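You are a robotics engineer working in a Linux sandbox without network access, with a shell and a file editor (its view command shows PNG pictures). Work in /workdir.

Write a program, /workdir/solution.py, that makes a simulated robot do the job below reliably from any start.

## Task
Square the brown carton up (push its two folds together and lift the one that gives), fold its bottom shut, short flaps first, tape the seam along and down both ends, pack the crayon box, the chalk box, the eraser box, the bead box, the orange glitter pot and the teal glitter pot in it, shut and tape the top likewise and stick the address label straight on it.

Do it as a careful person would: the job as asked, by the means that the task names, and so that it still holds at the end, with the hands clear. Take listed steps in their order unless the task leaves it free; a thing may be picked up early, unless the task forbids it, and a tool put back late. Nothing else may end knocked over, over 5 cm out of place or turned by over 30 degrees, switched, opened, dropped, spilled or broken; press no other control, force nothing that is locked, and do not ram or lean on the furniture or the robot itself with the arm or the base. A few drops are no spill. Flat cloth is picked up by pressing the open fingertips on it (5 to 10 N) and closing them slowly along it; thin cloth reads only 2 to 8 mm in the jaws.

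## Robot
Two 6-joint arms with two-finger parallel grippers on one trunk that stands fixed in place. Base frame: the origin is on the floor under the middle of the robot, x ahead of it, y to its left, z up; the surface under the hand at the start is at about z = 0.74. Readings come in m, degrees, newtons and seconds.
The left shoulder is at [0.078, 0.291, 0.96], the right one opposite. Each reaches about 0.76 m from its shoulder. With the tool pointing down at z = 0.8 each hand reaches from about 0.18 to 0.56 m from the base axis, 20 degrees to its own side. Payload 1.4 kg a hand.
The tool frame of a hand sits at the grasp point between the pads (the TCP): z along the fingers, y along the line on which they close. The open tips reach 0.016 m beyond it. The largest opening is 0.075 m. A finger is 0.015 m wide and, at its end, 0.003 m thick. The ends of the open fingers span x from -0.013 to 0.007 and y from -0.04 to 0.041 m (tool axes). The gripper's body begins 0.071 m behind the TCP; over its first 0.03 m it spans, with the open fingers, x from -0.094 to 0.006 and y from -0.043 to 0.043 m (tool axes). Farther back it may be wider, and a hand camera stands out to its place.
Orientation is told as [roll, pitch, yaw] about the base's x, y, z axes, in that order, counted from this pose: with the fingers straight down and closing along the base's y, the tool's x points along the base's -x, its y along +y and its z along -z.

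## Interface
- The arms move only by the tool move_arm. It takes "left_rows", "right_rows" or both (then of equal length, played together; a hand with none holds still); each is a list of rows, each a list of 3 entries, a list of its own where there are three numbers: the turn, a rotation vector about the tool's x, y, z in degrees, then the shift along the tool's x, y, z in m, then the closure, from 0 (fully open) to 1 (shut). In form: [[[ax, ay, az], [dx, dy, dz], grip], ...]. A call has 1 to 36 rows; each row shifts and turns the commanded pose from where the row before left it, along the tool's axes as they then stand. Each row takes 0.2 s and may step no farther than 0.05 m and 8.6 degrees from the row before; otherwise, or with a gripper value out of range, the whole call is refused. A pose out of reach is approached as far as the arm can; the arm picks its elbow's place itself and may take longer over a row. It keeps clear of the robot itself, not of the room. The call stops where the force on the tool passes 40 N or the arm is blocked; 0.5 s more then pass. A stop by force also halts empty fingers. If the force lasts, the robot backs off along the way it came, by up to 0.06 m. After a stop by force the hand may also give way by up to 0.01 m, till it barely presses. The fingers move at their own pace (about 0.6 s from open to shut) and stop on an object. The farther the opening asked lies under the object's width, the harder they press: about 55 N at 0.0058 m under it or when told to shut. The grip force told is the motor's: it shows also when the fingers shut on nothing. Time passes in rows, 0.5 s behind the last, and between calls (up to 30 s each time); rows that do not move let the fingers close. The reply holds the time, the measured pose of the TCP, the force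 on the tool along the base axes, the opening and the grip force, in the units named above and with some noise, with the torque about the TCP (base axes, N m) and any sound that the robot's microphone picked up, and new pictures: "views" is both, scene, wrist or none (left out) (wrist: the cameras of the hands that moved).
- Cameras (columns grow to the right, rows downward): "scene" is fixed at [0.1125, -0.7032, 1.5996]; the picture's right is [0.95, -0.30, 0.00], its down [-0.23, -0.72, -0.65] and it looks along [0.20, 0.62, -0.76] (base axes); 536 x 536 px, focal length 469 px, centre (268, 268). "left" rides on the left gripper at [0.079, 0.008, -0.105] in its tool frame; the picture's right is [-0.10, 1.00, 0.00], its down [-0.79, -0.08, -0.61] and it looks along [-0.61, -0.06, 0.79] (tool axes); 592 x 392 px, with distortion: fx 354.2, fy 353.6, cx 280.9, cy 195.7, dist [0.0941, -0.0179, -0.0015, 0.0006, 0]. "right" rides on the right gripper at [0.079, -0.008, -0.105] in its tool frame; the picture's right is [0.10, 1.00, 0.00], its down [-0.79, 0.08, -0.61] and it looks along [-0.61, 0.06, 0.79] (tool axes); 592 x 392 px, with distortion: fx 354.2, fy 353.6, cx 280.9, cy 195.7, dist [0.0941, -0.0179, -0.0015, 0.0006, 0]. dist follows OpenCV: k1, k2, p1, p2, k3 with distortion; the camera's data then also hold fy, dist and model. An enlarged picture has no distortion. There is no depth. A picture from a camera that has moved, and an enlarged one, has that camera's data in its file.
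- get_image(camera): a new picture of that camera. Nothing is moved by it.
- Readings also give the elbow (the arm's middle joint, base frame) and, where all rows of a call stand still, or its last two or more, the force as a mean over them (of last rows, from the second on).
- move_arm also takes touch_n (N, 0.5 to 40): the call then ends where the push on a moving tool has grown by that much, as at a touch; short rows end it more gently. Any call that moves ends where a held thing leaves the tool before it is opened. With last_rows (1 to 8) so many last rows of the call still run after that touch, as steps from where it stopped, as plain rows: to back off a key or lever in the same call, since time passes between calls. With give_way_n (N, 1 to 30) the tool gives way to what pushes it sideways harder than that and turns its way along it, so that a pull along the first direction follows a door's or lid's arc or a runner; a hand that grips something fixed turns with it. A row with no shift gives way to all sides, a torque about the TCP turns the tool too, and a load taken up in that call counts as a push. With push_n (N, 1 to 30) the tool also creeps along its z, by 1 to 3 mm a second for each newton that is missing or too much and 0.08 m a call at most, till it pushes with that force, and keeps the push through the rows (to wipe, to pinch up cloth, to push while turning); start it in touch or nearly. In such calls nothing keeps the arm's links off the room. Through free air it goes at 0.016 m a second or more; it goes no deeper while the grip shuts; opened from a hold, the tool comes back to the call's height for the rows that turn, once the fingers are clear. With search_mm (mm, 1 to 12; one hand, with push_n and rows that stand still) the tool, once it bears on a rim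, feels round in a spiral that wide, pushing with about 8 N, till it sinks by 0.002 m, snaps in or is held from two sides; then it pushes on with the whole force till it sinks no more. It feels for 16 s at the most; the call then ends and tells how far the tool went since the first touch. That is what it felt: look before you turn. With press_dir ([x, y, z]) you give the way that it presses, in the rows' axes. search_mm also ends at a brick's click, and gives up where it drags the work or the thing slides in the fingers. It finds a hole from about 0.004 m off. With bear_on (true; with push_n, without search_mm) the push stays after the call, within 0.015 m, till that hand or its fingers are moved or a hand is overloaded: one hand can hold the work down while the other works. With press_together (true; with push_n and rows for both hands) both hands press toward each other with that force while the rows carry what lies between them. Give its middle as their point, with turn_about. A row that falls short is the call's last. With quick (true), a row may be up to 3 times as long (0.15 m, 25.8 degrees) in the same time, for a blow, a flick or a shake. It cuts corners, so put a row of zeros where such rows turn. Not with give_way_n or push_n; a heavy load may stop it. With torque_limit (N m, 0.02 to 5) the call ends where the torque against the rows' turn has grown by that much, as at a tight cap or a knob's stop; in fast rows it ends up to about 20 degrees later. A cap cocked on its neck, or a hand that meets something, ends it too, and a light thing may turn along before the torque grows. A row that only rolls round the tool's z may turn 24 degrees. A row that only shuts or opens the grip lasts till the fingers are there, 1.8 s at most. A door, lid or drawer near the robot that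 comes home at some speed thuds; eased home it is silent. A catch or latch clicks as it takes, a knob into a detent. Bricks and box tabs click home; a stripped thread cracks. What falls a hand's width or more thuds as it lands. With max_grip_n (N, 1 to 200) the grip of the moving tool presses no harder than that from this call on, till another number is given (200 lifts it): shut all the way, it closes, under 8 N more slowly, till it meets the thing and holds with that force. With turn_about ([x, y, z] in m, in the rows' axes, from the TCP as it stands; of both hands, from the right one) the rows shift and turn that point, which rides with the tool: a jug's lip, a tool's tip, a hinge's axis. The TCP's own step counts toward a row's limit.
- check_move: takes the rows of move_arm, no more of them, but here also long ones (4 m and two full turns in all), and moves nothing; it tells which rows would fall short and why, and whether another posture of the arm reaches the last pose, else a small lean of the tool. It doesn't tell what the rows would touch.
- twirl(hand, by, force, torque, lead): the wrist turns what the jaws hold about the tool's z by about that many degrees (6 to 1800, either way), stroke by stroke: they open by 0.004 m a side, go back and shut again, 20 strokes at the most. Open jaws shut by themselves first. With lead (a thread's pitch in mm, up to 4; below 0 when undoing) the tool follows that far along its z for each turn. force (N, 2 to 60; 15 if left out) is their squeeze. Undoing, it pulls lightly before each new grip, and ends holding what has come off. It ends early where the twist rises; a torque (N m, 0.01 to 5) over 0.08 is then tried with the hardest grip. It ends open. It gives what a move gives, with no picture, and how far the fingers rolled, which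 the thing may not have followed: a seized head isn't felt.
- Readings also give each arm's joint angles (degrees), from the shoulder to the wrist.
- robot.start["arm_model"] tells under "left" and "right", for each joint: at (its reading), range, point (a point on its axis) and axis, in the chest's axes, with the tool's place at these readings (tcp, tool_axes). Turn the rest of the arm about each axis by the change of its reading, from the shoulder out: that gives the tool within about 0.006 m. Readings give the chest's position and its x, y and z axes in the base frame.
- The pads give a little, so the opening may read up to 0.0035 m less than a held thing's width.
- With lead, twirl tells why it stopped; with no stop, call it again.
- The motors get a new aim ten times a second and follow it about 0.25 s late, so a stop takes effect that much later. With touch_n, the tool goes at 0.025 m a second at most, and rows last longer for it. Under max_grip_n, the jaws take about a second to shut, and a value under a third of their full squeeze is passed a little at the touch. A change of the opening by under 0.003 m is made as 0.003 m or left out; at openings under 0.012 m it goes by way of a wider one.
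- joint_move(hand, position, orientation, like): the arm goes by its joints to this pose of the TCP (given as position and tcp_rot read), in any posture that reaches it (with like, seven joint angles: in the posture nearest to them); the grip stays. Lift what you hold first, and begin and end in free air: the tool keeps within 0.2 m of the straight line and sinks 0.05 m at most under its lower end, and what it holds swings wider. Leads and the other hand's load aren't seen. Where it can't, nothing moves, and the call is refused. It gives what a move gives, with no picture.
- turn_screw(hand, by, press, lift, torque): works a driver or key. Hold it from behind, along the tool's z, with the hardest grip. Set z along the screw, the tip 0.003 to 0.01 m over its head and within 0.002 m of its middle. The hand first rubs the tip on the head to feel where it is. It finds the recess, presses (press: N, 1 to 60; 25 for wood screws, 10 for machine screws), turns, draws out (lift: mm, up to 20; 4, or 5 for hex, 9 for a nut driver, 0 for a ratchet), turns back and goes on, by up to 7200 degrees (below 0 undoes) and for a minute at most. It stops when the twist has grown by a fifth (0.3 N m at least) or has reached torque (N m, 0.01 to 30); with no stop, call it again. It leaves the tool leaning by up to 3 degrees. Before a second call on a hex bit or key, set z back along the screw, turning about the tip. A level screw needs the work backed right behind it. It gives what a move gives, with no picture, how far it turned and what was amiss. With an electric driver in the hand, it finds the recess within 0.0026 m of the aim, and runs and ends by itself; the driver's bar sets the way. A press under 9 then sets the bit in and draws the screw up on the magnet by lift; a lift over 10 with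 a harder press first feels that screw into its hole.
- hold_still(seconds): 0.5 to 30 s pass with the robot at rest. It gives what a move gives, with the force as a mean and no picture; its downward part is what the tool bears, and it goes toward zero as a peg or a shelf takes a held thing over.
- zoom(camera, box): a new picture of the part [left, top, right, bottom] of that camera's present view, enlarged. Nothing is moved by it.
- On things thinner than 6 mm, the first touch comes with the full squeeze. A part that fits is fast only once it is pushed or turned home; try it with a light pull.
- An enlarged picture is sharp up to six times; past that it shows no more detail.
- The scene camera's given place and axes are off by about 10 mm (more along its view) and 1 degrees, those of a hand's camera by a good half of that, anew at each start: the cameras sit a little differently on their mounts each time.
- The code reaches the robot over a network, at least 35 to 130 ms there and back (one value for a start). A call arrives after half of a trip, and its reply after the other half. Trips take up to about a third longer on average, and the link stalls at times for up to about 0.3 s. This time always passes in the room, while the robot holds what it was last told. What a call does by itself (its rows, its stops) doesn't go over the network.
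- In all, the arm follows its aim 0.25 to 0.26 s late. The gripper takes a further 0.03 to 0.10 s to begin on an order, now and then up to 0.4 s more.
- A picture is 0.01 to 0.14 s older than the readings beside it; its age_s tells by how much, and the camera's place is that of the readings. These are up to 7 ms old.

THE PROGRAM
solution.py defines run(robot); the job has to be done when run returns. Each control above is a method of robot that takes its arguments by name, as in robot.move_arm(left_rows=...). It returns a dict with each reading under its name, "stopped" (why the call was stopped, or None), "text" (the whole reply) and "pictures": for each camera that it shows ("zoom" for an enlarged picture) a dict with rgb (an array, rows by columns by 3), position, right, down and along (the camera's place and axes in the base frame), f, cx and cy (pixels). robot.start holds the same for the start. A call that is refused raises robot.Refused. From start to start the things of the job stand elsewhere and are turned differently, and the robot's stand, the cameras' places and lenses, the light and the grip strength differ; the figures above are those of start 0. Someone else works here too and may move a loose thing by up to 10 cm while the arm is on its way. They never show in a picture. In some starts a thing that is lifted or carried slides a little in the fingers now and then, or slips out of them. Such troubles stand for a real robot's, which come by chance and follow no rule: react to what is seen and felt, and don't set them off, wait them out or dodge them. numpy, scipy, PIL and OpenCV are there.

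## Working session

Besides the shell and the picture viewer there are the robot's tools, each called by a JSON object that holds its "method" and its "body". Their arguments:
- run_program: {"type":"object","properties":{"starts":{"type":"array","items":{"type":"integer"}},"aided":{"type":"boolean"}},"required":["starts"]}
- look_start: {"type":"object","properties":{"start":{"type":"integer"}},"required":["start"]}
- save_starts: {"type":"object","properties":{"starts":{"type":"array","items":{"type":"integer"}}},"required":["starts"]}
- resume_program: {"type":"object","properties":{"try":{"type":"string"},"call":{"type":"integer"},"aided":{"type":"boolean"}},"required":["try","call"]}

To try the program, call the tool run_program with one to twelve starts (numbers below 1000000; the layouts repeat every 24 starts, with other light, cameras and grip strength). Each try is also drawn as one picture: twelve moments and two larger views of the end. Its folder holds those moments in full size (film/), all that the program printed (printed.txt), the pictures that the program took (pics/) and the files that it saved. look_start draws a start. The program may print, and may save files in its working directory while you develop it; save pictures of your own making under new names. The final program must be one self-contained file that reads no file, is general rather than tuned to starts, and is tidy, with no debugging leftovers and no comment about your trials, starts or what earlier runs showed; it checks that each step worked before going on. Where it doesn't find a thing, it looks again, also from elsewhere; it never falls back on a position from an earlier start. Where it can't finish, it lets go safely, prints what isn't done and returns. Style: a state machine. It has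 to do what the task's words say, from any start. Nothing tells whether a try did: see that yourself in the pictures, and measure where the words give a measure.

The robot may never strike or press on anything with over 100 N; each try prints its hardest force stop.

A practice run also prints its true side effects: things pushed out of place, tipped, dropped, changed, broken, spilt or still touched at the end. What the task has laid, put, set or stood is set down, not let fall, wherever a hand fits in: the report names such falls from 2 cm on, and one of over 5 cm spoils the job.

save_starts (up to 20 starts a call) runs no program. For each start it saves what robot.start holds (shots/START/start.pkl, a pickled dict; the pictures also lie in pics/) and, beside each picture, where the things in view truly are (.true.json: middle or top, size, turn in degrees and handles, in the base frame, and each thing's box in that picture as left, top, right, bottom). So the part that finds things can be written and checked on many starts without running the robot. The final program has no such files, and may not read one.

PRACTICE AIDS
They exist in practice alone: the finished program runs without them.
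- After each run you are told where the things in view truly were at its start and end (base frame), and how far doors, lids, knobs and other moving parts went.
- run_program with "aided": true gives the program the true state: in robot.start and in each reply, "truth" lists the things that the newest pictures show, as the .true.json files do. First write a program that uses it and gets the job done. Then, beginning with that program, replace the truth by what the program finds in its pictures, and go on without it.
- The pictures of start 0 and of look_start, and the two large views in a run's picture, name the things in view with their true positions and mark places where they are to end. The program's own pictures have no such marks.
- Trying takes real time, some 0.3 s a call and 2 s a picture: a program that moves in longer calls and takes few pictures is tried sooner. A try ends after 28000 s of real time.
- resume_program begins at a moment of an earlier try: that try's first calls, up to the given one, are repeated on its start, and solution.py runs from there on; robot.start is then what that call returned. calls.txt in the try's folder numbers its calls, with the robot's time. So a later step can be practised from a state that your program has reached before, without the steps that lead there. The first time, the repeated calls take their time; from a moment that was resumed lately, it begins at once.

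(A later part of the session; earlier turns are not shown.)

```bash
cd /workdir/dev; cat t201.py t220.py; cat ../src/g1_square.py | sed -n 1,120p; grep -a "label (" ../runs/14[78]_start*/log.txt | cut -c9-200
```

```text
from off import *
import lib,sys,time
for n in map(int,sys.argv[1:]):
    job=pickle.load(open('/workdir/tmp/job%d_label.pkl'%n,'rb')); body=job.body; t=time.time()
    lib.log=lambda *a: print(n, *a[1:], end=' ')
    label=job.eyes.places['feeder'].shifted(.075*Z)
    try:
        L=Labelling(body,label,job.carton,labelling_spots(body.things['card'],lambda p: p[0]-EDGE[n]))
        print(body.ease("right", stack([L.pose(48,.012),L.pose(10),L.off(.03)]), L.others, width=.01, touched=[L.carton.hull]).round(), '%.0fs'%(time.time()-t))
    except Trouble as e: print(n,e)
from off import *
import lib,sys,time
for n in map(int,sys.argv[1:]):
    job=pickle.load(open('/workdir/tmp/job%d_label.pkl'%n,'rb')); body=job.body; t=time.time()
    lib.log=lambda *a: None
    label=job.eyes.places['feeder'].shifted(.075*Z)
    res=[]
    old=Labelling.plan
    def plan(self,picks,carton,extra):
        p=old(self,picks,carton,extra); res.append((p,picks.get(p[2]))); return p
    Labelling.plan=plan
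    spots=[standing(x,y,yaw,upper=SHUT,lower=SHUT) for x in (.40,.45,.50) for y in (-.05,.03,.11) for yaw in (-80,-60,-37,-20,0,20)]
    spots=[c for c in spots if c.pose.p[0]-EDGE[n]>.11 and gap(c.hull,[body.things['card']])>.03]
    Labelling(body,label,job.carton,spots); Labelling.plan=old
    res.sort(key=lambda r:r[0][0])
    print(n,len(spots),'%.0fs'%(time.time()-t))
    for p,k in res[:7]: print('   ',round(p[0]),ints(1000*p[1].pose.p[:2]),round(p[1].pose.yaw),p[2],round(k[0]),k[1],p[3])


# ---------------------------------------------------------------- sliding, squaring and standing up

FLAT = block(BASE, (-.18, -.1215, 0), (.18, .1215, .013))
FLAT_PRESSES = [(vec(*a, .012), vec(*b, .012)) for a, b in (
    ((-.15, 0), (.15, 0)), ((-.08, 0), (.15, 0)), ((-.15, .09), (.15, -.09)), ((-.15, -.09), (.15, .09)), ((-.15, .09), (.15, .09)),
    ((-.15, -.09), (.15, -.09)), ((-.08, .09), (.08, -.09)), ((-.08, -.09), (.08, .09)), ((.07, -.09), (.07, .09)))]
CARTON_CLAMPS = [(vec(-END, 0, -.015), vec(END, 0, -.015))] + [
    (vec(x, WALL, -.015), vec(x, -WALL, -.015)) for x in (-.05, -.02, 0, .02, .05)]


def couples(sense):
    """Pairs of points on opposite walls at which pushes turn the carton on the spot."""
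    points = [(-sense * .08, WALL), (-sense * .06, WALL), (-END, -sense * .052)]
    return [(vec(x, y, -.015), vec(-x, -y, -.015)) for x, y in points]


def into_wall(point):
    return -np.sign(point[0]) * X if abs(point[0]) >= END else -np.sign(point[1]) * Y


def touching(point, R, push):
    """The tool pose whose shut fingertips just meet a surface at a point."""
    return tip_at(point - (np.abs(push @ R[:, :2]) @ vec(.0075, .003)) * push, R)


def sliding_way(start, goal, shape, card):
    """Frames from one place to another, bent away from the card. `shape` is the thing's block in its frame."""
    way = [start]
    steps = int(max(norm(goal.p - start.p) / .02, abs(wrap(goal.yaw - start.yaw)) / 8)) + 1
    for step in range(steps):
        way.append(start.toward(goal, (step + 1) / steps))
        while gap(moved(shape, way[-1]), [card]) < .012:
            way[-1] = way[-1].shifted(-.003 * X)
    return way


def slide(body, way, shape, pairs):
    """Slide a thing through frames with a fingertip of each hand, at the best of these pairs of points, as far as the
    arms allow. The flat carton is pressed from above. The opened one is pressed from two sides, and best behind its
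    middle, or else its front edge digs in. Returns the frame that it has come to."""
    touched = [[TABLE_TOP, moved(shape, frame)] for frame in way]
    around = [Block(box.pose, box.half + .006) for box in body.surroundings]
    course = unit(way[-1].p - way[0].p) * (shape is not FLAT)
    plans = []
    for pair in pairs + [pair[::-1] for pair in pairs]:
        spots = np.array([frame @ np.array(pair) for frame in way])
        apart = (spots[:, 0] - spots[:, 1])[:, 1] > -.03
        lever = spots[0].mean(0) - way[0].p
        if apart[:2].all():
            rooms = [body.rooms(hand, spots[:, k], around, touched) for k, hand in enumerate(HANDS)]
            least = np.minimum.accumulate(np.where(apart, np.min([room.max(1) for room in rooms], 0), -9))
            count = int((least > 6).sum())
            liking = (.01 * least[count - 1] + .3 * min(spots[:max(count, 1), :, 0].min(), .34)
                      - 5 * max(lever @ course, -.02) - 4 * abs(np.cross(lever, course)[2]))
            plans.append((count + liking, count, pair, spots, rooms))
    for _, count, pair, spots, rooms in sorted(plans, key=lambda plan: -plan[0]):
        if count < 2:
            break
        pushes = np.array([[-Z if shape is FLAT else frame.R @ into_wall(point) for point in pair] for frame in way[:count]])
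        attitudes = [smoothest(rooms[k][:count], -25 * pushes[:, k] @ ATTITUDES[:, :, 2].T) for k in range(2)]
        poses = [[tip_at(spot, R) if shape is FLAT else touching(spot, R, push)
                  for spot, R, push in zip(spots[:, k], attitudes[k], pushes[:, k])] for k in range(2)]
        gaps = [body.clearance("left", body.left.angles(left)[None], [], body.right.angles(right), 0)[0]
                for left, right in zip(*poses)]
        count = int((np.minimum.accumulate(gaps) > .003).sum())
        if count < 2:
            continue
        log("  slide", count, "of", len(way), ints(1000 * way[0].local(spots[0]).ravel()), ints(1000 * np.array(gaps)))
        first, last = ([poses[k][n].shifted(-.016 * pushes[n, k]) for k in range(2)] for n in (0, count - 1))
        for hand, pose in zip(HANDS, first):
            body.approach(hand, pose.shifted(.015 * Z), 1, 0)
        body.move(*([first[k], poses[k][0]] for k in range(2)), speed=.04)
        if shape is FLAT:
            body.drag(poses[0][:count], poses[1][:count], 4)
        elif norm(np.cross(pair[1] - pair[0], into_wall(pair[0]))) > .01:
            body.shove(poses[0][:count], poses[1][:count], pushes[:count])
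        else:
            body.clamp(poses[0][:count], poses[1][:count], 9)
        body.move(*([(pose, FREE), pose.shifted(.02 * Z)] for pose in last), speed=.06)
        return way[count - 1]
    raise Trouble("the carton cannot be slid")


class Squaring:
    """The left fingertip backs the fold that stays; the right one pushes the other fold, lifts it and leads
    it over the top, well beyond square, because the board springs back.

    The layers part only if both folds are pushed just between them. So each hand slides in on the table,
    leaning so far, and with its jaws so wide, that the leading edge of a fingertip is at that height."""

    OPENING = ((28, 7), (36, 6), (46, 5), (60, 4), (75, 3), (90, 3), (105, 3), (115, 3), (126, 3))
    PITCHES = (-20, -10, 0, 10, 20, 30)

    def __init__(self, body, flat):
        self.body, self.flat, self.pitch, self.room = body, flat, {}, 99.0
        for hand, keys in (("left", lambda: [self.above("left"), *map(self.backing, (15, 75, 105, 126)), *self.retreat("left")]),
                           ("right", lambda: [self.above("right"), self.finger("right", .2, .003, 30),
                                              *map(self.leading, (25, 60, 90, 126)), *self.retreat("right")])):
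            ways = []
            for self.pitch[hand] in self.PITCHES:
                ways.append(keys())
            rooms = body.easiest(hand, ways, [body.things["card"], body.things["feeder"]], width=0)
            best = np.argmin(crowding(rooms[:, None], 14) + np.abs(self.PITCHES))
            self.pitch[hand], self.room = self.PITCHES[best], min(self.room, rooms[best])

    def finger(self, hand, x, z, lean):
        R, pitch = rot(Z, 90) @ rot(X, lean) @ DOWN, self.pitch[hand]
        return self.flat @ tip_at(vec(x, 0, z) - .007 * abs(sin(pitch)) * R[:, 2], R @ rot(Y, pitch))

    def above(self, hand, height=.05):
        return self.finger(hand, -.197, height, -35) if hand == "left" else self.finger(hand, .198, height, 30)

    @staticmethod
    def fold(corner):
        """Where the fold that stays is: once its wall is steep it is pushed along, to keep the other in reach."""
        return np.interp(corner, (70, 115), (-.18, -.125))

    def backing(self, corner):
147_start73/log.txt:  label (np.float64(50.32825476405905), (-50, 1), (40, 20), (180, 40, 0))
147_start73/log.txt:   #1242 label (0,-2,0) 1.1 o0.93 c1.49 s0.97
147_start73/log.txt:   #1255 label (-3,-3,0) 0.5 o0.95 c1.52 s1.00
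147_start73/log.txt:   #1280 label (-3,-3,0) 0.3 o0.95 c1.52 s1.00
147_start76/log.txt:  label (np.float64(71.71403712255511), (40, -1), (10, 38), (0, 30, 0))
147_start76/log.txt:   #1099 label (-1,1,0) 2.6 o0.94 c1.51 s0.97
147_start76/log.txt:   #1111 label (-3,2,0) 2.2 o0.95 c1.52 s1.00
147_start76/log.txt:   #1134 label (-3,2,0) 2.6 o0.95 c1.52 s1.00
147_start83/log.txt:  label (np.float64(23.818805816966112), (-50, 1), (30, 10), (180, 40, 0))
147_start83/log.txt:   #934 label (4,-6,0) -0.9 o0.93 c1.53 s0.98
147_start83/log.txt:   #947 label (3,-4,0) -0.5 o0.97 c1.55 s1.00
147_start83/log.txt:   #970 label (2,-3,0) -1.0 o0.97 c1.55 s1.00
147_start89/log.txt:  label (np.float64(52.93236816761661), (-50, 1), (40, 30), (180, 40, 0))
147_start89/log.txt:   #1017 label (9,-6,0) 8.6 o0.93 c1.60 s0.99
147_start89/log.txt:   #1025 label (-3,1,0) 0.1 o0.93 c1.62 s0.99
147_start89/log.txt:   #1038 label (-3,5,0) 0.2 o0.96 c1.65 s1.00
147_start89/log.txt:   #1063 label (-4,7,0) 0.5 o0.95 c1.64 s1.00
147_start90/log.txt:  label (np.float64(70.88460912406103), (90, 1), (0, 38), (0, 20, 20))
147_start90/log.txt:   #973 label (4,1,0) -4.0 o0.91 c1.15 s0.97
147_start90/log.txt:   #986 label (5,-6,0) -7.6 o0.93 c1.57 s1.00
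147_start90/log.txt:   #1011 label (5,-5,0) -7.3 o0.93 c1.55 s1.00
147_start98/log.txt:  label (np.float64(185.6357970980667), (80, 1), (0, 38), (0, 40, 20))
147_start98/log.txt:   #1038 label (10,-4,0) 38.2 o0.78 c1.02 s0.94
148_start216/log.txt:  label (211,191,202) (440,30) -37 (-60, -1) (10, 30) (180, 10, 0)
148_start216/log.txt:  label (235,191,202) (440,30) -37 (-60, -1) (10, 30) (180, 10, 0)
148_start216/log.txt:  label (119,191,202) (460,10) -35 (-80, -1) (10, 30) (180, 10, 10)
148_start216/log.txt:   #959 label (11,1,0) 8.0 o0.80 c1.29 s0.98
148_start216/log.txt:   #972 label (6,-6,0) 4.0 o0.81 c1.25 s1.00
148_start216/log.txt:   #992 label (19,15,0) -13.0 o0.95 c1.60 s1.00
148_start219/log.txt:  label (37) (472,-56) -32 (-50, 1) (40, 20) (180, 40, 5)
148_start219/log.txt:   #908 label (2,1,0) 4.3 o0.93 c1.50 s0.97
148_start219/log.txt:   #916 label (0,-2,0) 1.1 o0.92 c1.48 s0.97
148_start219/log.txt:   #929 label (-1,-1,0) 1.1 o0.96 c1.53 s1.00
148_start219/log.txt:   #952 label (0,-1,0) 1.1 o0.96 c1.54 s1.00
148_start222/log.txt:  label (177,170,143,128,121,142,117,121,103,120,98,110,99) (510,30) -20 (50, 1) (40, 20) (0, 20, 5)
148_start222/log.txt:  label (41) (506,28) -18 (60, 1) (30, 30) (0, 30, 5)
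148_start222/log.txt:   #965 label (0,2,0) 1.0 o0.95 c1.57 s0.95
148_start222/log.txt:   #978 label (-3,-1,0) 0.0 o0.95 c1.54 s1.00
148_start222/log.txt:   #1000 label (-3,-1,0) 1.3 o0.95 c1.53 s1.00
148_start224/log.txt:  label (26) (457,-55) -33 (30, -1) (30, 0) (0, 30, 0)
148_start224/log.txt:   #917 label (1,-1,0) 0.3 o0.93 c1.49 s0.97
148_start224/log.txt:   #928 label (-1,0,0) -0.1 o0.94 c1.50 s1.00
148_start224/log.txt:   #951 label (-1,-1,0) -0.2 o0.94 c1.51 s1.00
148_start225/log.txt:  label (115,142,160,118,112,115,153,102,117,120,121,102,112) (475,100) -37 (-70, -1) (10, 30) (180, 10, 5)
148_start225/log.txt:  label (42) (497,78) -39 (-70, -1) (10, 30) (180, 10, 5)
148_start225/log.txt:   #931 label (0,-4,0) 3.2 o0.90 c1.44 s0.98
148_start225/log.txt:   #944 label (-2,-4,0) -2.4 o0.92 c1.47 s1.00
148_start225/log.txt:   #967 label (-3,-4,0) -2.5 o0.92 c1.47 s1.00
148_start226/log.txt:  label (61) (476,-47) -40 (40, -1) (0, 38) (0, 30, 0)
148_start226/log.txt:   #912 label (3,-1,0) -0.1 o0.91 c1.46 s0.97
148_start226/log.txt:   #925 label (3,0,0) -0.9 o0.92 c1.48 s1.00
148_start226/log.txt:   #948 label (2,-1,0) -0.7 o0.92 c1.47 s1.00
148_start229/log.txt:  label (109,173,169,173,169,169,136,125) (476,-52) -35 (40, -1) (10, 38) (0, 30, 0)
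148_start229/log.txt:   #910 label (-5,2,0) 2.6 o0.90 c1.45 s0.94
148_start229/log.txt:   #923 label (1,2,0) 1.9 o0.93 c1.49 s1.00
148_start229/log.txt:   #943 label (1,2,0) 1.8 o0.93 c1.49 s1.00
148_start232/log.txt:  label (30) (459,-52) -33 (30, -1) (10, 38) (0, 30, 0)
148_start232/log.txt:   #1001 label (1,-2,0) 0.1 o0.92 c1.47 s0.96
148_start232/log.txt:   #1014 label (0,-2,0) 0.2 o0.96 c1.53 s1.00
148_start232/log.txt:   #1037 label (-1,-2,0) 0.6 o0.96 c1.53 s1.00
148_start235/log.txt:  label (159,181,158,128,124,146,120,119,109) (475,100) -20 (30, 1) (30, 10) (0, 10, 5)
148_start235/log.txt:  label (43) (526,77) -23 (60, 1) (20, 30) (0, 20, 5)
148_start235/log.txt:   #1006 label (-2,1,0) 1.3 o0.96 c1.42 s0.95
148_start235/log.txt:   #1019 label (-9,1,0) 1.5 o0.95 c1.52 s1.00
148_start235/log.txt:   #1040 label (-9,1,0) 1.2 o0.95 c1.52 s1.00
148_start237/log.txt:  label (187,193,203,132,124,166,127,126,113,127,106,107,107) (510,30) -20 (40, 1) (30, 20) (0, 20, 5)
148_start237/log.txt:  label (37) (512,25) -17 (40, 1) (30, 20) (0, 20, 5)
148_start237/log.txt:   #940 label (2,0,0) 2.2 o0.91 c1.46 s0.97
148_start237/log.txt:   #951 label (-2,0,0) 1.3 o0.96 c1.54 s1.00
148_start237/log.txt:   #973 label (-1,0,0) 1.2 o0.96 c1.53 s1.00
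```

```bash
cd /workdir; cat > /tmp/e3.py <<'EOF'
exec(open('dev/ed.py').read())
sub('g6_label','for x in (.44, .475, .51) for y in (.03, .1) for yaw in (-37, -20)]','for x in (.42, .465, .51) for y in (-.04, .03, .1) for yaw in (-37, -18, 0, 18)]')
sub('g6_label','self.plan(picks, other, 60) for other in elsewhere]','self.plan(picks, other, 45 + .6 * abs(other.pose.yaw - carton.pose.yaw)) for other in elsewhere]')
sub('g6_label','''[.04 * (pitch - 30) ** 2 + .3 * twist ** 2 for _, pitch, twist in bends]''','''[{10: 45, 30: 0}.get(pitch, 4) + .5 * twist ** 2 for _, pitch, twist in bends]''')
sub('g6_label','ints([min(plan[0], 999) for plan in plans])','ints([min(plans[0][0], 999), min(cost, 999), len(plans)])')
sub('h_job','if self.visits["label"] < 4 else []','if self.visits["label"] < 6 else []')
sub('h_job','"label": 8}','"label": 10}')
EOF
python3 /tmp/e3.py; cat src/*.py > tmp/lib.py; ls tmp/job*_label.pkl | tr '\n' ' '; cd dev; (python3 t201.py 0 1 2 3 4 5 6 7 8 9 10 11 > /tmp/a.txt & python3 t201.py 12 13 14 15 16 17 18 19 20 21 22 23 > /tmp/b.txt; wait); cat /tmp/a.txt /tmp/b.txt
```

```text
tmp/job0_label.pkl tmp/job10_label.pkl tmp/job11_label.pkl tmp/job12_label.pkl tmp/job13_label.pkl tmp/job14_label.pkl tmp/job15_label.pkl tmp/job16_label.pkl tmp/job17_label.pkl tmp/job18_label.pkl tmp/job19_label.pkl tmp/job1_label.pkl tmp/job20_label.pkl tmp/job21_label.pkl tmp/job22_label.pkl tmp/job23_label.pkl tmp/job2_label.pkl tmp/job3_label.pkl tmp/job4_label.pkl tmp/job5_label.pkl tmp/job6_label.pkl tmp/job7_label.pkl tmp/job8_label.pkl tmp/job9_label.pkl 0 (292,89,13) (420,100) 18 (20, 1) (30, 10) (0, 30, 0) [16. 15. 14.] 9s
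1 (47,47,1) (470,-50) -37 (-40, 1) (40, 30) (180, 40, 0) [16. 16. 16.] 1s
2 (356,199,37) (510,100) 0 (80, 1) (0, 38) (0, 20, 0) [14. 12. 11.] 5s
3 (29,29,1) (470,-50) -37 (-40, 1) (40, 20) (180, 40, 0) [16. 16. 16.] 1s
4 (44,44,1) (470,-50) -37 (40, -1) (10, 38) (0, 30, 0) [24. 21. 20.] 1s
5 (152,84,25) (510,30) 0 (20, 1) (30, 10) (0, 20, 0) [16. 15. 14.] 18s
6 (217,91,37) (510,-40) 0 (50, 1) (40, 20) (0, 30, 0) [23. 17. 18.] 22s
7 (98,87,37) (510,30) 18 (0, 1) (30, 0) (0, 30, 0) [19. 18. 17.] 24s
8 (41,41,1) (470,-50) -37 (20, -1) (40, 0) (0, 30, 0) [25. 22. 20.] 1s
9 (118,118,37) (470,-50) -37 (-80, 1) (0, 20) (180, 40, 0) [23. 13. 15.] 17s
10 (105,84,37) (510,30) 0 (20, 1) (30, 10) (0, 20, 0) [16. 15. 14.] 25s
11 (15,15,1) (470,-50) -37 (-40, 1) (30, 10) (180, 40, 0) [16. 16. 16.] 1s
12 (260,84,37) (465,-40) 0 (60, 1) (30, 20) (0, 30, 0) [22. 16. 14.] 20s
13 (54,54,1) (470,-50) -37 (30, -1) (10, 38) (0, 30, 0) [31. 23. 24.] 1s
14 (10,10,1) (470,-50) -37 (10, -1) (30, 0) (0, 30, 0) [21. 19. 19.] 1s
15 (128,80,25) (510,30) 0 (40, 1) (20, 20) (0, 30, 0) [16. 15. 15.] 17s
16 (30,30,1) (470,-50) -37 (30, -1) (10, 38) (0, 30, 0) [31. 23. 24.] 1s
17 (45,45,1) (490,-60) -37 (-50, 1) (40, 30) (180, 40, 0) [13. 12. 11.] 1s
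18 (207,78,25) (465,-40) 0 (-20, -1) (30, 10) (0, 30, 0) [20. 19. 18.] 15s
19 (251,80,35) (510,30) 0 (30, 1) (30, 10) (0, 30, 0) [15. 13. 13.] 20s
20 (28,28,1) (470,-50) -37 (-40, 1) (40, 20) (180, 40, 0) [16. 16. 16.] 1s
21 (253,82,37) (510,30) 0 (20, 1) (30, 10) (0, 20, 0) [16. 15. 14.] 21s
22 (46,46,1) (470,-50) -37 (20, -1) (40, 0) (0, 30, 0) [25. 22. 20.] 1s
23 (253,81,37) (510,-40) 0 (50, 1) (30, 10) (0, 30, 0) [23. 17. 18.] 22s
```

```bash
cd /workdir; cat > /tmp/e4.py <<'EOF'
exec(open('dev/ed.py').read())
sub('g6_label','def labelling_spots(card, on_table):','def labelling_spots(obstacles, on_table):')
sub('g6_label','gap(carton.hull, [card]) > .03]','gap(carton.hull, obstacles) > .03]')
sub('h_job','labelling_spots(body.things["card"], eyes.on_table)','labelling_spots(body.surroundings, eyes.on_table)')
EOF
python3 /tmp/e4.py; sed -i "s/labelling_spots(body.things\['card'\]/labelling_spots(body.surroundings/" dev/t201.py; grep -n "del body.things\|things.pop" src/*.py; sed -n 120,200p dev/devlib.py; cat dev/y1.py
cat > dev/y6.py <<'EOF'
SNAPS = False
def experiment(job, body):
    drive(job, ('make_room', None), 4)
EOF
bash dev/b.sh dev/y6.py 148_start228/106; cat dev/b.sh
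```

```text
src/g3_tape.py:98:    del body.things["gun"]
src/g5_pack.py:95:    del body.things[name]
    if isinstance(o, tuple):
        if o[0] == '__nt__': return globals()[o[1]](*unpack_state(o[2]))
        if o[0] == '__t__': return tuple(unpack_state(o[1]))
        x = object.__new__(globals()[o[1]]); x.__dict__.update(unpack_state(o[2])); return x
    return o
def begin(robot):
    global SPY, T0
    T0 = time.time()
    if RESUME:
        import os; clock = robot.start.get('clock')
        if clock is None: log('no clock', os.getcwd(), list(robot.start), robot.start['text'][:200]); m = re.search(r'clock: ([\d.]+)', robot.start['text']); clock = float(m.group(1)) if m else 0
        calls, packed, truth = pickle.loads(zlib.decompress(base64.b64decode(RESUME[min(RESUME, key=lambda t: abs(t - clock))])))
        SPY = Spy(robot, calls); job = unpack_state(packed); body = job.eyes.body = job.body; body.robot = SPY; body.heard = ''; SPY.truth = {**truth, **SPY.truth}
        body.left, body.right = body.arms['left'], body.arms['right']; job.visits = Counter(job.visits)
        for a in body.arms.values(): a.astray = getattr(a, 'astray', False)
        if not hasattr(body, 'parks'): body.parks = {h: body.parking(h) for h in HANDS}
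        if not hasattr(job, 'labelling'): job.labelling = None
        if job.labelling: job.labelling.body = body
        for n, pl in job.eyes.places.items():
            if n == 'feeder': body.things[n] = outline_of(n, pl)
        if 'left_position' in robot.start: body.read(robot.start)
    else:
        SPY = Spy(robot); job = Job(SPY)
    SPY.job = job
    return job
def drive(job, until=(), troubles=2):
    n0 = len(TROUBLES)
    seq = Counter()
    while job.state and job.state not in until and len(TROUBLES) - n0 <= troubles:
        key = (job.state, len(job.todo)); seq[key] += 1
        if seq[key] > dict(make_room=9, place_flat=6, turn=7, pack=8, crease=6, centre=7, stand_up=6, label=7).get(job.state, 4): print('loop', key); break
        checkpoint(); job.step()
    checkpoint()
def run(robot):
    job = begin(robot)
    try:
        experiment(job, job.body)
    except Exception:
        log(traceback.format_exc()); print('failed:', traceback.format_exc()[-120:])
    log('end #%d t%.0f wall %.0f' % (SPY.calls, SPY.clock, time.time() - T0), job.todo); print('state', job.state, 'todo', len(job.todo))
def true_frame(guess):
    """The carton's true frame (z toward the bottom flaps) from the newest picture's truth."""
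    T = {n[13:]: t for n, t in SPY.truth.items() if n.startswith('brown carton') and t['call'] == SPY.calls and 'centre' in t}
    walls = {'front': (-SHORT / 2 * Y, Y, .0465), 'back': (SHORT / 2 * Y, -Y, .0465), 'left': (-LONG / 2 * X, X, .0425), 'right': (LONG / 2 * X, -X, .0425)}
    a, b = [], []
    for n, t in T.items():
        w = n.split() or ['front', 'wall']; c, inw, h = walls[w[0]]
        if w[1] != 'wall': c = c + (-1 if w[1] == 'top' else 1) * Z * (h + .0375 * cos(t['now'])) + inw * .0375 * sin(t['now'])
        a.append(c); b.append(t['centre'])
    if len(a) < 3: return None
    a, b = np.array(a), np.array(b); R, _ = Rotation.align_vectors(b - b.mean(0), a - a.mean(0)); R = R.as_matrix()
    return Pose(b.mean(0) - R @ a.mean(0), R)
SNAPS = True
def experiment(job, body):
    drive(job, (), 12)
resume: runs/148_start228/ck_0106_shift_gun.pkl at 166.5
#!/bin/bash
# usage: dev/b.sh experiment.py [RUNDIR/CALL ...] ; builds solution.py with the dev harness and these checkpoints (chosen by the clock)
cd /workdir; cat src/*.py > tmp/lib.py; cat src/*.py dev/devlib.py "$1" > solution.py; shift
echo "RESUME = {}" >> solution.py
for c in "$@"; do d=runs/${c%/*}; n=${c#*/}; f=$(ls -t $d/ck_$(printf %04d $n)_* | tail -1); t=$(awk -v n=$n '$1==n{print $2}' $d/calls.txt)
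echo "RESUME[$t] = '$(base64 -w0 $f)'" >> solution.py; echo "resume: $f at $t"; done
python3 -m py_compile solution.py
```

{"method": "resume_program", "body": {"try": "148_start228", "call": 106, "aided": true}}

```text
start 228: the program ran to its end; ended at 400 s after 101 calls; force stops 0; side effects: mailing gun on the floor; picture: runs/154_start228/film.png
truly, at the start (base frame, m): brown carton middle [0.397, 0.204, 0.742], turned -90.0 degrees; crayon box middle [0.587, 0.189, 0.75], turned 38.0 degrees; brown carton inside top [0.357, 0.204, 0.818], turned -90.0 degrees; chalk box middle [0.353, 0.5, 0.752], turned 122.0 degrees; eraser box middle [0.683, 0.383, 0.754], turned 34.0 degrees; bead box middle [0.46, 0.548, 0.755], turned -141.0 degrees; orange glitter pot middle [0.454, 0.361, 0.761], turned 73.0 degrees; teal glitter pot middle [0.462, 0.461, 0.761], turned 142.0 degrees; address label middle [0.425, -0.325, 0.815], turned -90.0 degrees; brown carton back bottom flap middle [0.314, 0.054, 0.751], turned to 0.0 degrees (shut 90.0, open 0.0); brown carton back wall middle [0.398, 0.054, 0.751], turned to 178.0 degrees (shut 90.0, open 0.0); brown carton left bottom flap middle [0.317, 0.234, 0.748], turned to 0.0 degrees (shut 90.0, open 0.0); brown carton front bottom flap middle [0.313, 0.204, 0.742], turned to 0.0 degrees (shut 90.0, open 0.0); brown carton back top flap middle [0.482, 0.055, 0.751], turned to 0.0 degrees (shut 90.0, open 0.0); brown carton left wall middle [0.397, 0.234, 0.748], turned to 2.0 degrees (shut 90.0, open 0.0); brown carton left top flap middle [0.476, 0.235, 0.748], turned to 0.0 degrees (shut 90.0, open 0.0)
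truly, at the end (base frame, m): crayon box middle [0.587, 0.189, 0.75], turned 38.0 degrees; brown carton inside top [0.357, 0.204, 0.818], turned -90.0 degrees; chalk box middle [0.353, 0.5, 0.752], turned 122.0 degrees; eraser box middle [0.683, 0.383, 0.754], turned 34.0 degrees; bead box middle [0.46, 0.548, 0.755], turned -141.0 degrees; orange glitter pot middle [0.454, 0.361, 0.761], turned 73.0 degrees; teal glitter pot middle [0.462, 0.461, 0.761], turned 142.0 degrees; address label middle [0.425, -0.325, 0.815], turned -90.0 degrees; brown carton left bottom flap middle [0.317, 0.234, 0.748], turned to 0.0 degrees (shut 90.0, open 0.0); brown carton left wall middle [0.397, 0.234, 0.748], turned to 2.0 degrees (shut 90.0, open 0.0); brown carton front bottom flap middle [0.313, 0.204, 0.742], turned to 0.0 degrees (shut 90.0, open 0.0); brown carton left top flap middle [0.476, 0.235, 0.748], turned to 0.0 degrees (shut 90.0, open 0.0)
truly, parts that move: brown carton back bottom flap turns from 90 (shut) to 0 (open) degrees: 0 at the start, 0 to 0 on the way, 0 at the end; brown carton back wall turns from 90 (shut) to 0 (open) degrees: 178 at the start, 178 to 178 on the way, 178 at the end; brown carton left bottom flap turns from 90 (shut) to 0 (open) degrees: 0 at the start, 0 to 0 on the way, 0 at the end; brown carton front bottom flap turns from 90 (shut) to 0 (open) degrees: 0 at the start, 0 to 0 on the way, 0 at the end; brown carton back top flap turns from 90 (shut) to 0 (open) degrees: 0 at the start, 0 to 0 on the way, 0 at the end; brown carton left wall turns from 90 (shut) to 0 (open) degrees: 2 at the start, 2 to 2 on the way, 2 at the end; brown carton left top flap turns from 90 (shut) to 0 (open) degrees: 0 at the start, 0 to 0 on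 the way, 0 at the end; brown carton front top flap turns from 90 (shut) to 0 (open) degrees: 0 at the start, 0 to 0 on the way, 0 at the end
shift_gun: the gun is not to be seen
shift_gun: the gun is not to be seen
shift_gun: the gun is not to be seen
shift_gun: the gun is not to be seen
loop ('shift_gun', 11)
state shift_gun todo 11
```

```bash
cd /workdir; head -40 runs/154_start228/log.txt | cut -c1-220; ls runs/154_start228/*.jpg | head -20; head -30 runs/154_start228/calls.txt | cut -c1-150
```

```text
== shift_gun #106 t169 wall 0
   #110 gun (456,584) -106 o0.02 c0.12 s0.91 err (287,1222) -43 tilt 19
   #110 gun (479,200) -170 o0.05 c0.14 s1.00 err (310,838) -107 tilt 19
   #115 gun o0.00 c0.00 s0.00 
   #115 gun o0.00 c0.00 s0.00 
   #119 gun (525,160) 16 o0.02 c0.15 s0.62 err (355,800) 79 tilt 19
   #119 gun (525,160) 16 o0.02 c0.15 s0.62 err (355,800) 79 tilt 19
   #123 gun o0.00 c0.00 s0.00 
   #123 gun o0.00 c0.00 s0.00 
#123 t206 trouble l (237,556,934) e(-3,0,0) r(0,0,0) f(0,-1,1) w75 F7 L(10,-9,10) | r (125,-599,927) e(-6,6,-7) r(2,2,0) f(0,0,4) w22 F7 L(10,-9,10)
   #124 trouble T(381,158,796) -23 tilt87  Lw:2 in (357,204,818) -90.0
TROUBLE shift_gun the gun is not to be seen @shift_gun:3050>take_gun:3018>find:2737
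  #126 t209 move_arm !!  heard: thud
== shift_gun #126 t209 wall 49
   #130 gun (456,581) -106 o0.02 c0.14 s0.92 err (286,1222) -43 old tilt 19
   #130 gun (479,199) -169 o0.05 c0.15 s1.00 err (309,840) -106 old tilt 19
   #134 gun o0.00 c0.00 s0.00 
   #134 gun o0.00 c0.00 s0.00 
   #138 gun o0.00 c0.00 s0.00 
   #138 gun o0.00 c0.00 s0.00 
   #142 gun (525,160) 15 o0.02 c0.15 s0.63 err (355,801) 78 old tilt 19
   #142 gun (525,160) 15 o0.02 c0.15 s0.63 err (355,801) 78 old tilt 19
   #146 gun o0.00 c0.00 s0.00 
   #146 gun o0.00 c0.00 s0.00 
   #150 gun o0.00 c0.00 s0.00 
   #150 gun o0.00 c0.00 s0.00 
#150 t271 trouble l (238,553,933) e(-2,-3,-1) r(0,0,0) f(0,-1,1) w75 F7 L(10,-9,10) | r (130,-604,933) e(-1,1,-1) r(0,0,-1) f(1,0,5) w75 F2 L(-10,-9,10)
   #151 trouble T(381,158,796) -23 tilt87  Lw:2 in (357,204,818) -90.0
TROUBLE shift_gun the gun is not to be seen @shift_gun:3050>take_gun:3018>find:2737
== shift_gun #153 t273 wall 97
   #157 gun (453,585) -106 o0.02 c0.11 s0.91 err (283,1226) -43 old tilt 19
   #157 gun (479,199) -170 o0.05 c0.15 s1.00 err (309,840) -107 old tilt 19
   #161 gun o0.00 c0.00 s0.00 
   #161 gun o0.00 c0.00 s0.00 
   #165 gun o0.00 c0.00 s0.00 
   #165 gun o0.00 c0.00 s0.00 
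   #169 gun (525,160) 16 o0.02 c0.15 s0.62 err (355,801) 79 old tilt 19
   #169 gun (525,160) 16 o0.02 c0.15 s0.62 err (355,801) 79 old tilt 19
   #173 gun o0.00 c0.00 s0.00 
   #173 gun o0.00 c0.00 s0.00 
runs/154_start228/s0110_gun0.jpg
runs/154_start228/s0115_gun0.jpg
runs/154_start228/s0119_gun0.jpg
runs/154_start228/s0123_gun0.jpg
runs/154_start228/s0124_trouble.jpg
runs/154_start228/s0130_gun0.jpg
runs/154_start228/s0134_gun0.jpg
runs/154_start228/s0138_gun0.jpg
runs/154_start228/s0142_gun0.jpg
runs/154_start228/s0146_gun0.jpg
runs/154_start228/s0150_gun0.jpg
runs/154_start228/s0151_trouble.jpg
runs/154_start228/s0157_gun0.jpg
runs/154_start228/s0161_gun0.jpg
runs/154_start228/s0165_gun0.jpg
runs/154_start228/s0169_gun0.jpg
runs/154_start228/s0173_gun0.jpg
runs/154_start228/s0177_gun0.jpg
runs/154_start228/s0178_trouble.jpg
runs/154_start228/s0184_gun0.jpg
1 0.8 s move_arm
2 2.6 s move_arm
3 3.4 s joint_move
4 5.6 s move_arm
5 6.4 s joint_move
6 11.0 s move_arm
7 11.1 s zoom
8 11.2 s zoom
9 11.4 s zoom
10 11.5 s zoom
11 11.9 s zoom
12 12.1 s zoom
13 12.2 s zoom
14 12.3 s zoom
15 12.5 s zoom
16 17.4 s move_arm
17 18.4 s hold_still
18 18.5 s get_image
19 21.9 s move_arm
20 23.0 s hold_still
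21 23.1 s get_image
22 26.8 s move_arm
23 27.9 s hold_still
24 28.0 s get_image
25 30.0 s move_arm
26 31.1 s hold_still
27 31.1 s get_image
28 34.2 s move_arm
29 35.3 s hold_still
30 35.4 s get_image
```

View /workdir/runs/154_start228/film.png

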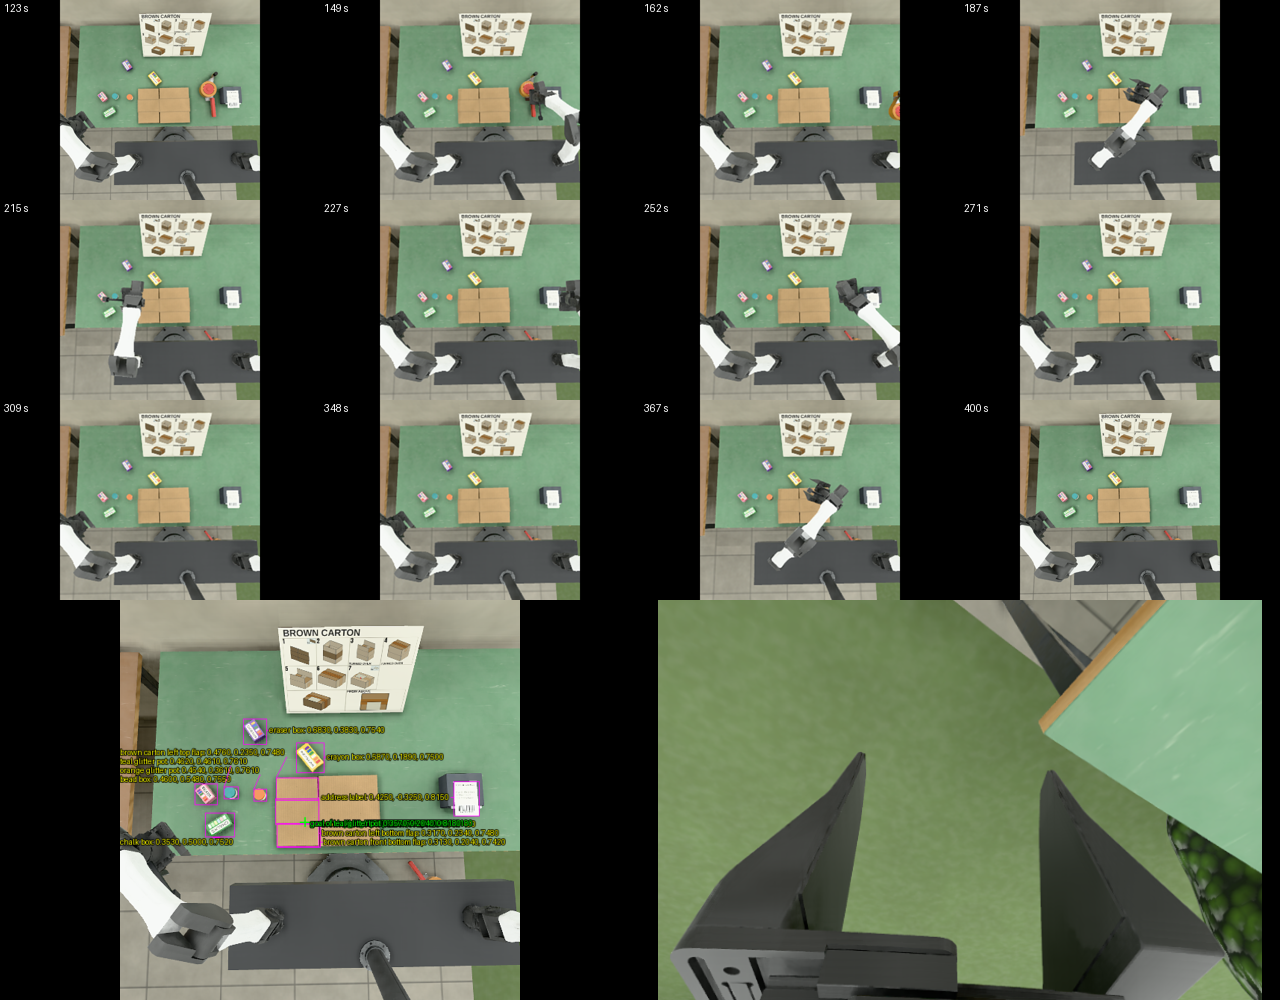

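```bash
cd /workdir; cat > dev/y6.py <<'EOF'
SNAPS = False
def experiment(job, body):
    grip = job.take_gun(); job.gun_home, job.gun_grip = job.eyes.places['gun'], grip; job.todo.append(GUN_BACK)
    tip = Pose(vec(0, -.01, .056), rot(Y, -21) @ rot(X, -76))
    places = [level(x, y, TABLE, yaw) @ tip for x in np.arange(.35, .66, .03) for y in np.arange(-.55, -.05, .03) for yaw in range(-180, 180, 15)]
    places = [p for p in places if gun_room(p, body.hulls()) > .04 and job.eyes.on_table(p.p) > .12]
    rooms = grip_rooms(body, places, [grip], body.hulls() + [TABLE_TOP])
    want = {228: -60, 222: 40}.get(0, WANT)
    k = np.argmax(np.minimum(rooms, 10) - .05 * np.abs(wrap(np.array([p.yaw for p in places]) - want))); log('edge', places[k].p, places[k].yaw, rooms[k])
    pose = places[k] @ grip
    body.travel('right', pose.shifted(.07 * Z)); body.move(right=pose, speed=.05); body.right.carry()
    body.move(right=[closure(.06)] * 4 + [drawn_back(pose, .06), drawn_back(pose, .06).shifted(.1 * Z)], speed=.08)
    body.things['gun'] = outline_of('gun', places[k]); body.park('right'); del body.things['gun']
    drive(job, ('make_room', None), 4)
WANT = -60
EOF
bash dev/b.sh dev/y6.py 148_start228/90
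```

```text
resume: runs/148_start228/ck_0090_shift_gun.pkl at 125.8
```

{"method": "resume_program", "body": {"try": "148_start228", "call": 90, "aided": true}}

```text
start 228: the program ran to its end; ended at 250 s after 73 calls; force stops 1, the hardest at 40 N; side effects: none; picture: runs/155_start228/film.png
truly, at the start (base frame, m): brown carton middle [0.397, 0.204, 0.742], turned -90.0 degrees; crayon box middle [0.587, 0.189, 0.75], turned 38.0 degrees; brown carton inside top [0.357, 0.204, 0.818], turned -90.0 degrees; chalk box middle [0.353, 0.5, 0.752], turned 122.0 degrees; eraser box middle [0.683, 0.383, 0.754], turned 34.0 degrees; bead box middle [0.46, 0.548, 0.755], turned -141.0 degrees; orange glitter pot middle [0.454, 0.361, 0.761], turned 73.0 degrees; teal glitter pot middle [0.462, 0.461, 0.761], turned 142.0 degrees; address label middle [0.425, -0.325, 0.815], turned -90.0 degrees; brown carton back bottom flap middle [0.314, 0.054, 0.751], turned to 0.0 degrees (shut 90.0, open 0.0); brown carton back wall middle [0.398, 0.054, 0.751], turned to 178.0 degrees (shut 90.0, open 0.0); brown carton left bottom flap middle [0.317, 0.234, 0.748], turned to 0.0 degrees (shut 90.0, open 0.0); brown carton front bottom flap middle [0.313, 0.204, 0.742], turned to 0.0 degrees (shut 90.0, open 0.0); brown carton back top flap middle [0.482, 0.055, 0.751], turned to 0.0 degrees (shut 90.0, open 0.0); brown carton left wall middle [0.397, 0.234, 0.748], turned to 2.0 degrees (shut 90.0, open 0.0); brown carton left top flap middle [0.476, 0.235, 0.748], turned to 0.0 degrees (shut 90.0, open 0.0)
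truly, at the end (base frame, m): crayon box middle [0.587, 0.189, 0.75], turned 38.0 degrees; brown carton inside top [0.357, 0.204, 0.818], turned -90.0 degrees; chalk box middle [0.353, 0.5, 0.752], turned 122.0 degrees; eraser box middle [0.683, 0.383, 0.754], turned 34.0 degrees; bead box middle [0.46, 0.548, 0.755], turned -141.0 degrees; orange glitter pot middle [0.454, 0.361, 0.761], turned 73.0 degrees; teal glitter pot middle [0.462, 0.461, 0.761], turned 142.0 degrees; address label middle [0.425, -0.325, 0.815], turned -90.0 degrees; red tape gun middle [0.314, -0.497, 0.769], turned 29.0 degrees; brown carton left bottom flap middle [0.317, 0.234, 0.748], turned to 0.0 degrees (shut 90.0, open 0.0); brown carton left wall middle [0.397, 0.234, 0.748], turned to 2.0 degrees (shut 90.0, open 0.0); brown carton front bottom flap middle [0.313, 0.204, 0.742], turned to 0.0 degrees (shut 90.0, open 0.0)
truly, parts that move: brown carton back bottom flap turns from 90 (shut) to 0 (open) degrees: 0 at the start, 0 to 0 on the way, 0 at the end; brown carton back wall turns from 90 (shut) to 0 (open) degrees: 178 at the start, 178 to 178 on the way, 178 at the end; brown carton left bottom flap turns from 90 (shut) to 0 (open) degrees: 0 at the start, 0 to 0 on the way, 0 at the end; brown carton front bottom flap turns from 90 (shut) to 0 (open) degrees: 0 at the start, 0 to 0 on the way, 0 at the end; brown carton back top flap turns from 90 (shut) to 0 (open) degrees: 0 at the start, 0 to 0 on the way, 0 at the end; brown carton left wall turns from 90 (shut) to 0 (open) degrees: 2 at the start, 2 to 2 on the way, 2 at the end; brown carton left top flap turns from 90 (shut) to 0 (open) degrees: 0 at the start, 0 to 0 on the way, 0 at the end; brown carton right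 wall turns from 90 (shut) to 0 (open) degrees: 2 at the start, 2 to 2 on the way, 2 at the end
shift_gun: stopped in row 2 (right hand): the force on the tool passed its limit at 40 N (the readings are from
state make_room todo 11
```

```bash
cd /workdir; head -60 runs/155_start228/log.txt | cut -c1-200
```

```text
  gun grip 0 0.1 (7) (7)
   #92 gun (466,-187) 2 o0.90 c1.62 s0.60 err (2,-1) 0
#99 t138 gun r (412,-206,746) e(1,0,1) r(0,0,0) f(1,0,-8) w22 F6 L(14,12,-16)
edge [ 0.597 -0.107  0.796] 44.99999999994761 13.203221905112486
== shift_gun #104 t158 wall 28
   #108 gun (541,-119) 29 o0.38 c0.59 s1.00 err (-38,-37) -18 old tilt 90
   #108 gun (599,-98) 47 o0.83 c1.31 s1.00 err (20,-16) 0 old tilt 90
  gun grip 4 0.0 (-16) (22)
   #113 gun (624,-71) 49 o0.91 c1.40 s0.99 err (45,11) 2 tilt 90
  gun grip 4 0.0 (-42) (13)
   #118 gun (616,-79) 48 o0.84 c1.28 s0.99 err (37,3) 1 tilt 90
  #125 t181 move_arm !! stopped in row 2 (right hand): the force on the tool passed its limit at 40 N (the readings are from after the stop); the commanded pose is now the measured one stopped in row 
#125 t181 trouble l (237,557,936) e(-2,5,6) r(1,0,0) f(0,0,2) w75 F2 L(-10,-9,10) | r (566,-103,771) e(0,0,0) r(0,0,0) f(0,0,0) w22 F2 L(0,0,0)
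   #126 trouble T(399,116,736) -13 tilt67  Kw:178 in (357,204,818) -90.0
TROUBLE shift_gun stopped in row 2 (right hand): the force on the tool passed its limit at 40 N (the readings are from @shift_gun:3050>take_gun:3023>take_gun:1872>move:723>play:674
== shift_gun #131 t192 wall 58
  gun grip 4 0.0 (-34) (16)
   #136 gun (581,-114) 54 o0.51 c0.79 s0.98 err (8,-44) 7
   #141 gun (571,-66) 47 o0.88 c1.61 s1.00 err (-2,4) 0 old
  gun grip 0 0.1 (8) (8)
   #146 gun (577,-68) 47 o0.90 c1.61 s0.61 err (4,2) 0
#153 t223 gun r (548,-122,744) e(-3,-2,-1) r(-1,1,0) f(0,0,-3) w22 F12 L(20,-8,10)
  gun rest [ 0.315 -0.495  0.74 ] 30 32 25 40
   #162 gun (317,-497) 30 o0.89 c1.53 s0.63 err (3,0) 1
== make_room #163 t250 wall 118
end #163 t250 wall 118 ['square the carton up', 'fold the bottom shut and tape it', 'pack the crayon box', 'pack the chalk box', 'pack the eraser box', 'pack the bead box', 'pack the orange glitter po
```

```bash
cd /workdir; ls runs/155_start228/*.jpg; cat > dev/t224.py <<'EOF'
from data import *
ims=[]
for n in (113,118):
    cam,d=load(glob.glob('/workdir/runs/155_start228/d%04d_gun0.pkl'%n)[0]); t=d['truth']['red tape gun']; print(t)
    im=cam.rgb.copy(); F=_F=lib_F=None
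    from off import _unpack
    F=_unpack(d['found']); draw(im,cam,[p for l in layers_at(FALLEN_GUN,F) for p in l],(255,0,255))
    T=level(*t['centre'][:2],TABLE,t['yaw'])@level(0,-.029,0,0)@ON_EDGE; draw(im,cam,[p for l in layers_at(FALLEN_GUN,T) for p in l],(0,255,255))
    ims.append(im)
save('m.png',ims,2,.9)
EOF
cd dev; python3 t224.py
```

```text
runs/155_start228/s0092_gun0.jpg
runs/155_start228/s0108_gun0.jpg
runs/155_start228/s0113_gun0.jpg
runs/155_start228/s0118_gun0.jpg
runs/155_start228/s0126_trouble.jpg
runs/155_start228/s0136_gun0.jpg
runs/155_start228/s0141_gun0.jpg
runs/155_start228/s0146_gun0.jpg
runs/155_start228/s0162_gun0.jpg
{'name': 'red tape gun', 'centre': [0.579, -0.082, 0.789], 'size': [0.307, 0.125, 0.058], 'yaw': 47.0, 'tilt': 90, 'foot_top_z': [0.676, 0.903], 'handles': [[0.515, -0.151, 0.772]], 'call': 113}
{'name': 'red tape gun', 'centre': [0.579, -0.082, 0.789], 'size': [0.307, 0.125, 0.058], 'yaw': 47.0, 'tilt': 90, 'foot_top_z': [0.676, 0.903], 'handles': [[0.515, -0.151, 0.772]], 'call': 118}
```

View /workdir/tmp/m.png

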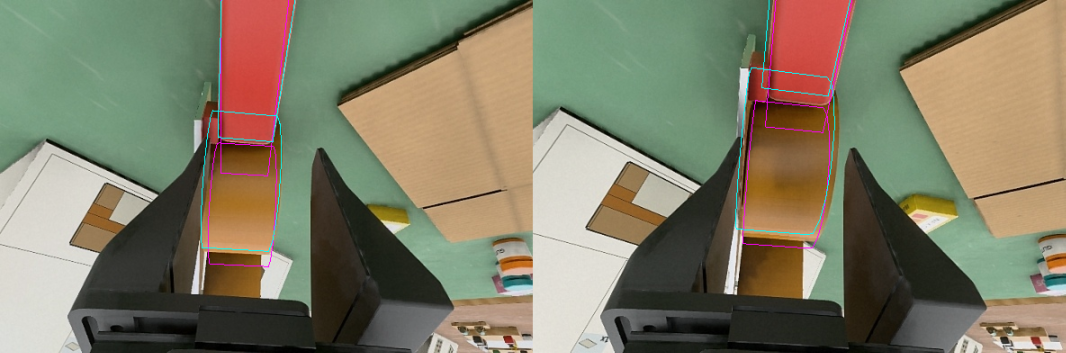

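```bash
cd /workdir/dev; cat > t225.py <<'EOF'
from data import *
R=drum(.032,.009,.053,.005,.053)
for tag,roll in (('all',R),('y<0',R[R[:,1]<0]),('y<-.015',R[R[:,1]<-.015]),('diag',R[R[:,1]<.5*R[:,0]-.005])):
  L=Look([(RED,[HANDLE]),(FALLEN_GUN.layers[1][0],[roll])],range(0,360,8),ON_EDGE); print(tag)
  for r,n,whole in [('148_start228',110,1),('155_start228',108,1),('148_start222',1026,1),('155_start228',141,1),('148_start228',113,0),('148_start228',127,0),('140_start95',556,0),('155_start228',113,0),('155_start228',118,0)]:
    cam,d=load(glob.glob('/workdir/runs/%s/d%04d_gun0.pkl'%(r,n))[0]); t=d['truth']['red tape gun']
    T=level(*t['centre'][:2],TABLE,t['yaw'])@level(0,-.029,0,0)@ON_EDGE
    f=spot(cam,L) if whole else locate([cam],L,T.shifted(vec(.006,-.005,0)),.006)
    print('   ',r,n,t['tilt'],None if f.found is None else (ints(1000*T.local(f.found.p)),round(wrap(f.found.yaw-T.yaw))),np.round(f[1:],2))
EOF
python3 t225.py
```

```text
all
    148_start228 110 90 ('(1,0,-2)', 0) [0.95 1.57 1.  ]
    155_start228 108 90 ('(1,0,4)', 0) [0.83 1.31 1.  ]
    148_start222 1026 0 ('(7,3,19)', 18) [0.55 0.95 1.  ]
    155_start228 141 0 ('(5,2,19)', 18) [0.41 0.53 1.  ]
    148_start228 113 90 ('(1,1,-3)', 2) [0.98 1.86 0.28]
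    148_start228 127 90 ('(2,1,-4)', 0) [0.99 1.87 0.26]
    140_start95 556 90 ('(5,2,-2)', -2) [1.   1.75 0.16]
    155_start228 113 90 ('(37,14,3)', 1) [0.91 1.39 0.99]
    155_start228 118 90 ('(26,10,5)', 1) [0.85 1.29 0.99]
y<0
    148_start228 110 90 ('(0,0,-1)', 1) [0.95 1.55 1.  ]
    155_start228 108 90 ('(1,0,2)', -1) [0.93 1.15 1.  ]
    148_start222 1026 0 ('(11,4,59)', 40) [0.62 0.93 1.  ]
    155_start228 141 0 ('(11,4,39)', 28) [0.47 0.69 1.  ]
    148_start228 113 90 ('(1,1,-3)', 1) [0.98 1.86 0.3 ]
    148_start228 127 90 ('(2,1,-4)', 1) [0.99 1.88 0.29]
    140_start95 556 90 ('(4,2,-2)', -2) [0.99 1.73 0.16]
    155_start228 113 90 ('(6,2,0)', 0) [0.9  1.4  0.93]
    155_start228 118 90 ('(7,3,3)', 1) [0.86 1.29 0.99]
y<-.015
    148_start228 110 90 ('(-1,0,-2)', 1) [0.94 1.32 1.  ]
    155_start228 108 90 ('(1,0,5)', 1) [0.97 1.14 1.  ]
    148_start222 1026 0 ('(19,7,74)', 47) [0.74 1.07 1.  ]
    155_start228 141 0 ('(5,2,1)', 7) [0.36 0.49 1.  ]
    148_start228 113 90 ('(2,1,-3)', 2) [0.99 1.87 0.41]
    148_start228 127 90 ('(2,1,-4)', 1) [0.99 1.87 0.4 ]
    140_start95 556 90 ('(5,2,-2)', -2) [0.99 1.74 0.17]
    155_start228 113 90 ('(-14,-6,-2)', -1) [0.96 1.47 0.87]
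    155_start228 118 90 ('(-9,-3,1)', 0) [0.9  1.37 0.95]
diag
    148_start228 110 90 ('(-2,-1,-2)', 1) [0.95 1.41 1.  ]
    155_start228 108 90 ('(0,0,1)', -1) [0.91 1.11 1.  ]
    148_start222 1026 0 ('(0,0,44)', 32) [0.53 0.64 1.  ]
    155_start228 141 0 ('(5,2,3)', 8) [0.37 0.58 1.  ]
    148_start228 113 90 ('(1,1,-3)', 2) [0.98 1.86 0.27]
    148_start228 127 90 ('(2,1,-4)', 0) [0.99 1.87 0.26]
    140_start95 556 90 ('(5,2,-2)', -2) [1.   1.74 0.16]
    155_start228 113 90 ('(-13,-5,-2)', -1) [0.95 1.47 0.87]
    155_start228 118 90 ('(-9,-3,0)', -1) [0.9  1.38 0.94]
```

```bash
cd /workdir; cat > /tmp/e5.py <<'EOF'
exec(open('dev/ed.py').read())
sub('g7_see','''FALLEN_GUN = Look([(RED, [HANDLE]), (tint(hued((22, 48), (.5, 1)), -.6), [drum(.032, .009, .053, .005, .053)])], range(0, 360, 8), ON_EDGE)''','''ROLL = drum(.032, .009, .053, .005, .053)
FALLEN_GUN = Look([(RED, [HANDLE]), (tint(hued((22, 48), (.5, 1)), -.6), [ROLL[ROLL[:, 1] < 0]])], range(0, 360, 8), ON_EDGE)''')
EOF
python3 /tmp/e5.py; grep -n "ROLL\b" src/*.py | head; bash dev/b.sh dev/y6.py 148_start228/90
```

```text
src/g7_see.py:50:ROLL = drum(.032, .009, .053, .005, .053)
src/g7_see.py:51:FALLEN_GUN = Look([(RED, [HANDLE]), (tint(hued((22, 48), (.5, 1)), -.6), [ROLL[ROLL[:, 1] < 0]])], range(0, 360, 8), ON_EDGE)
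resume: runs/148_start228/ck_0090_shift_gun.pkl at 125.8
```

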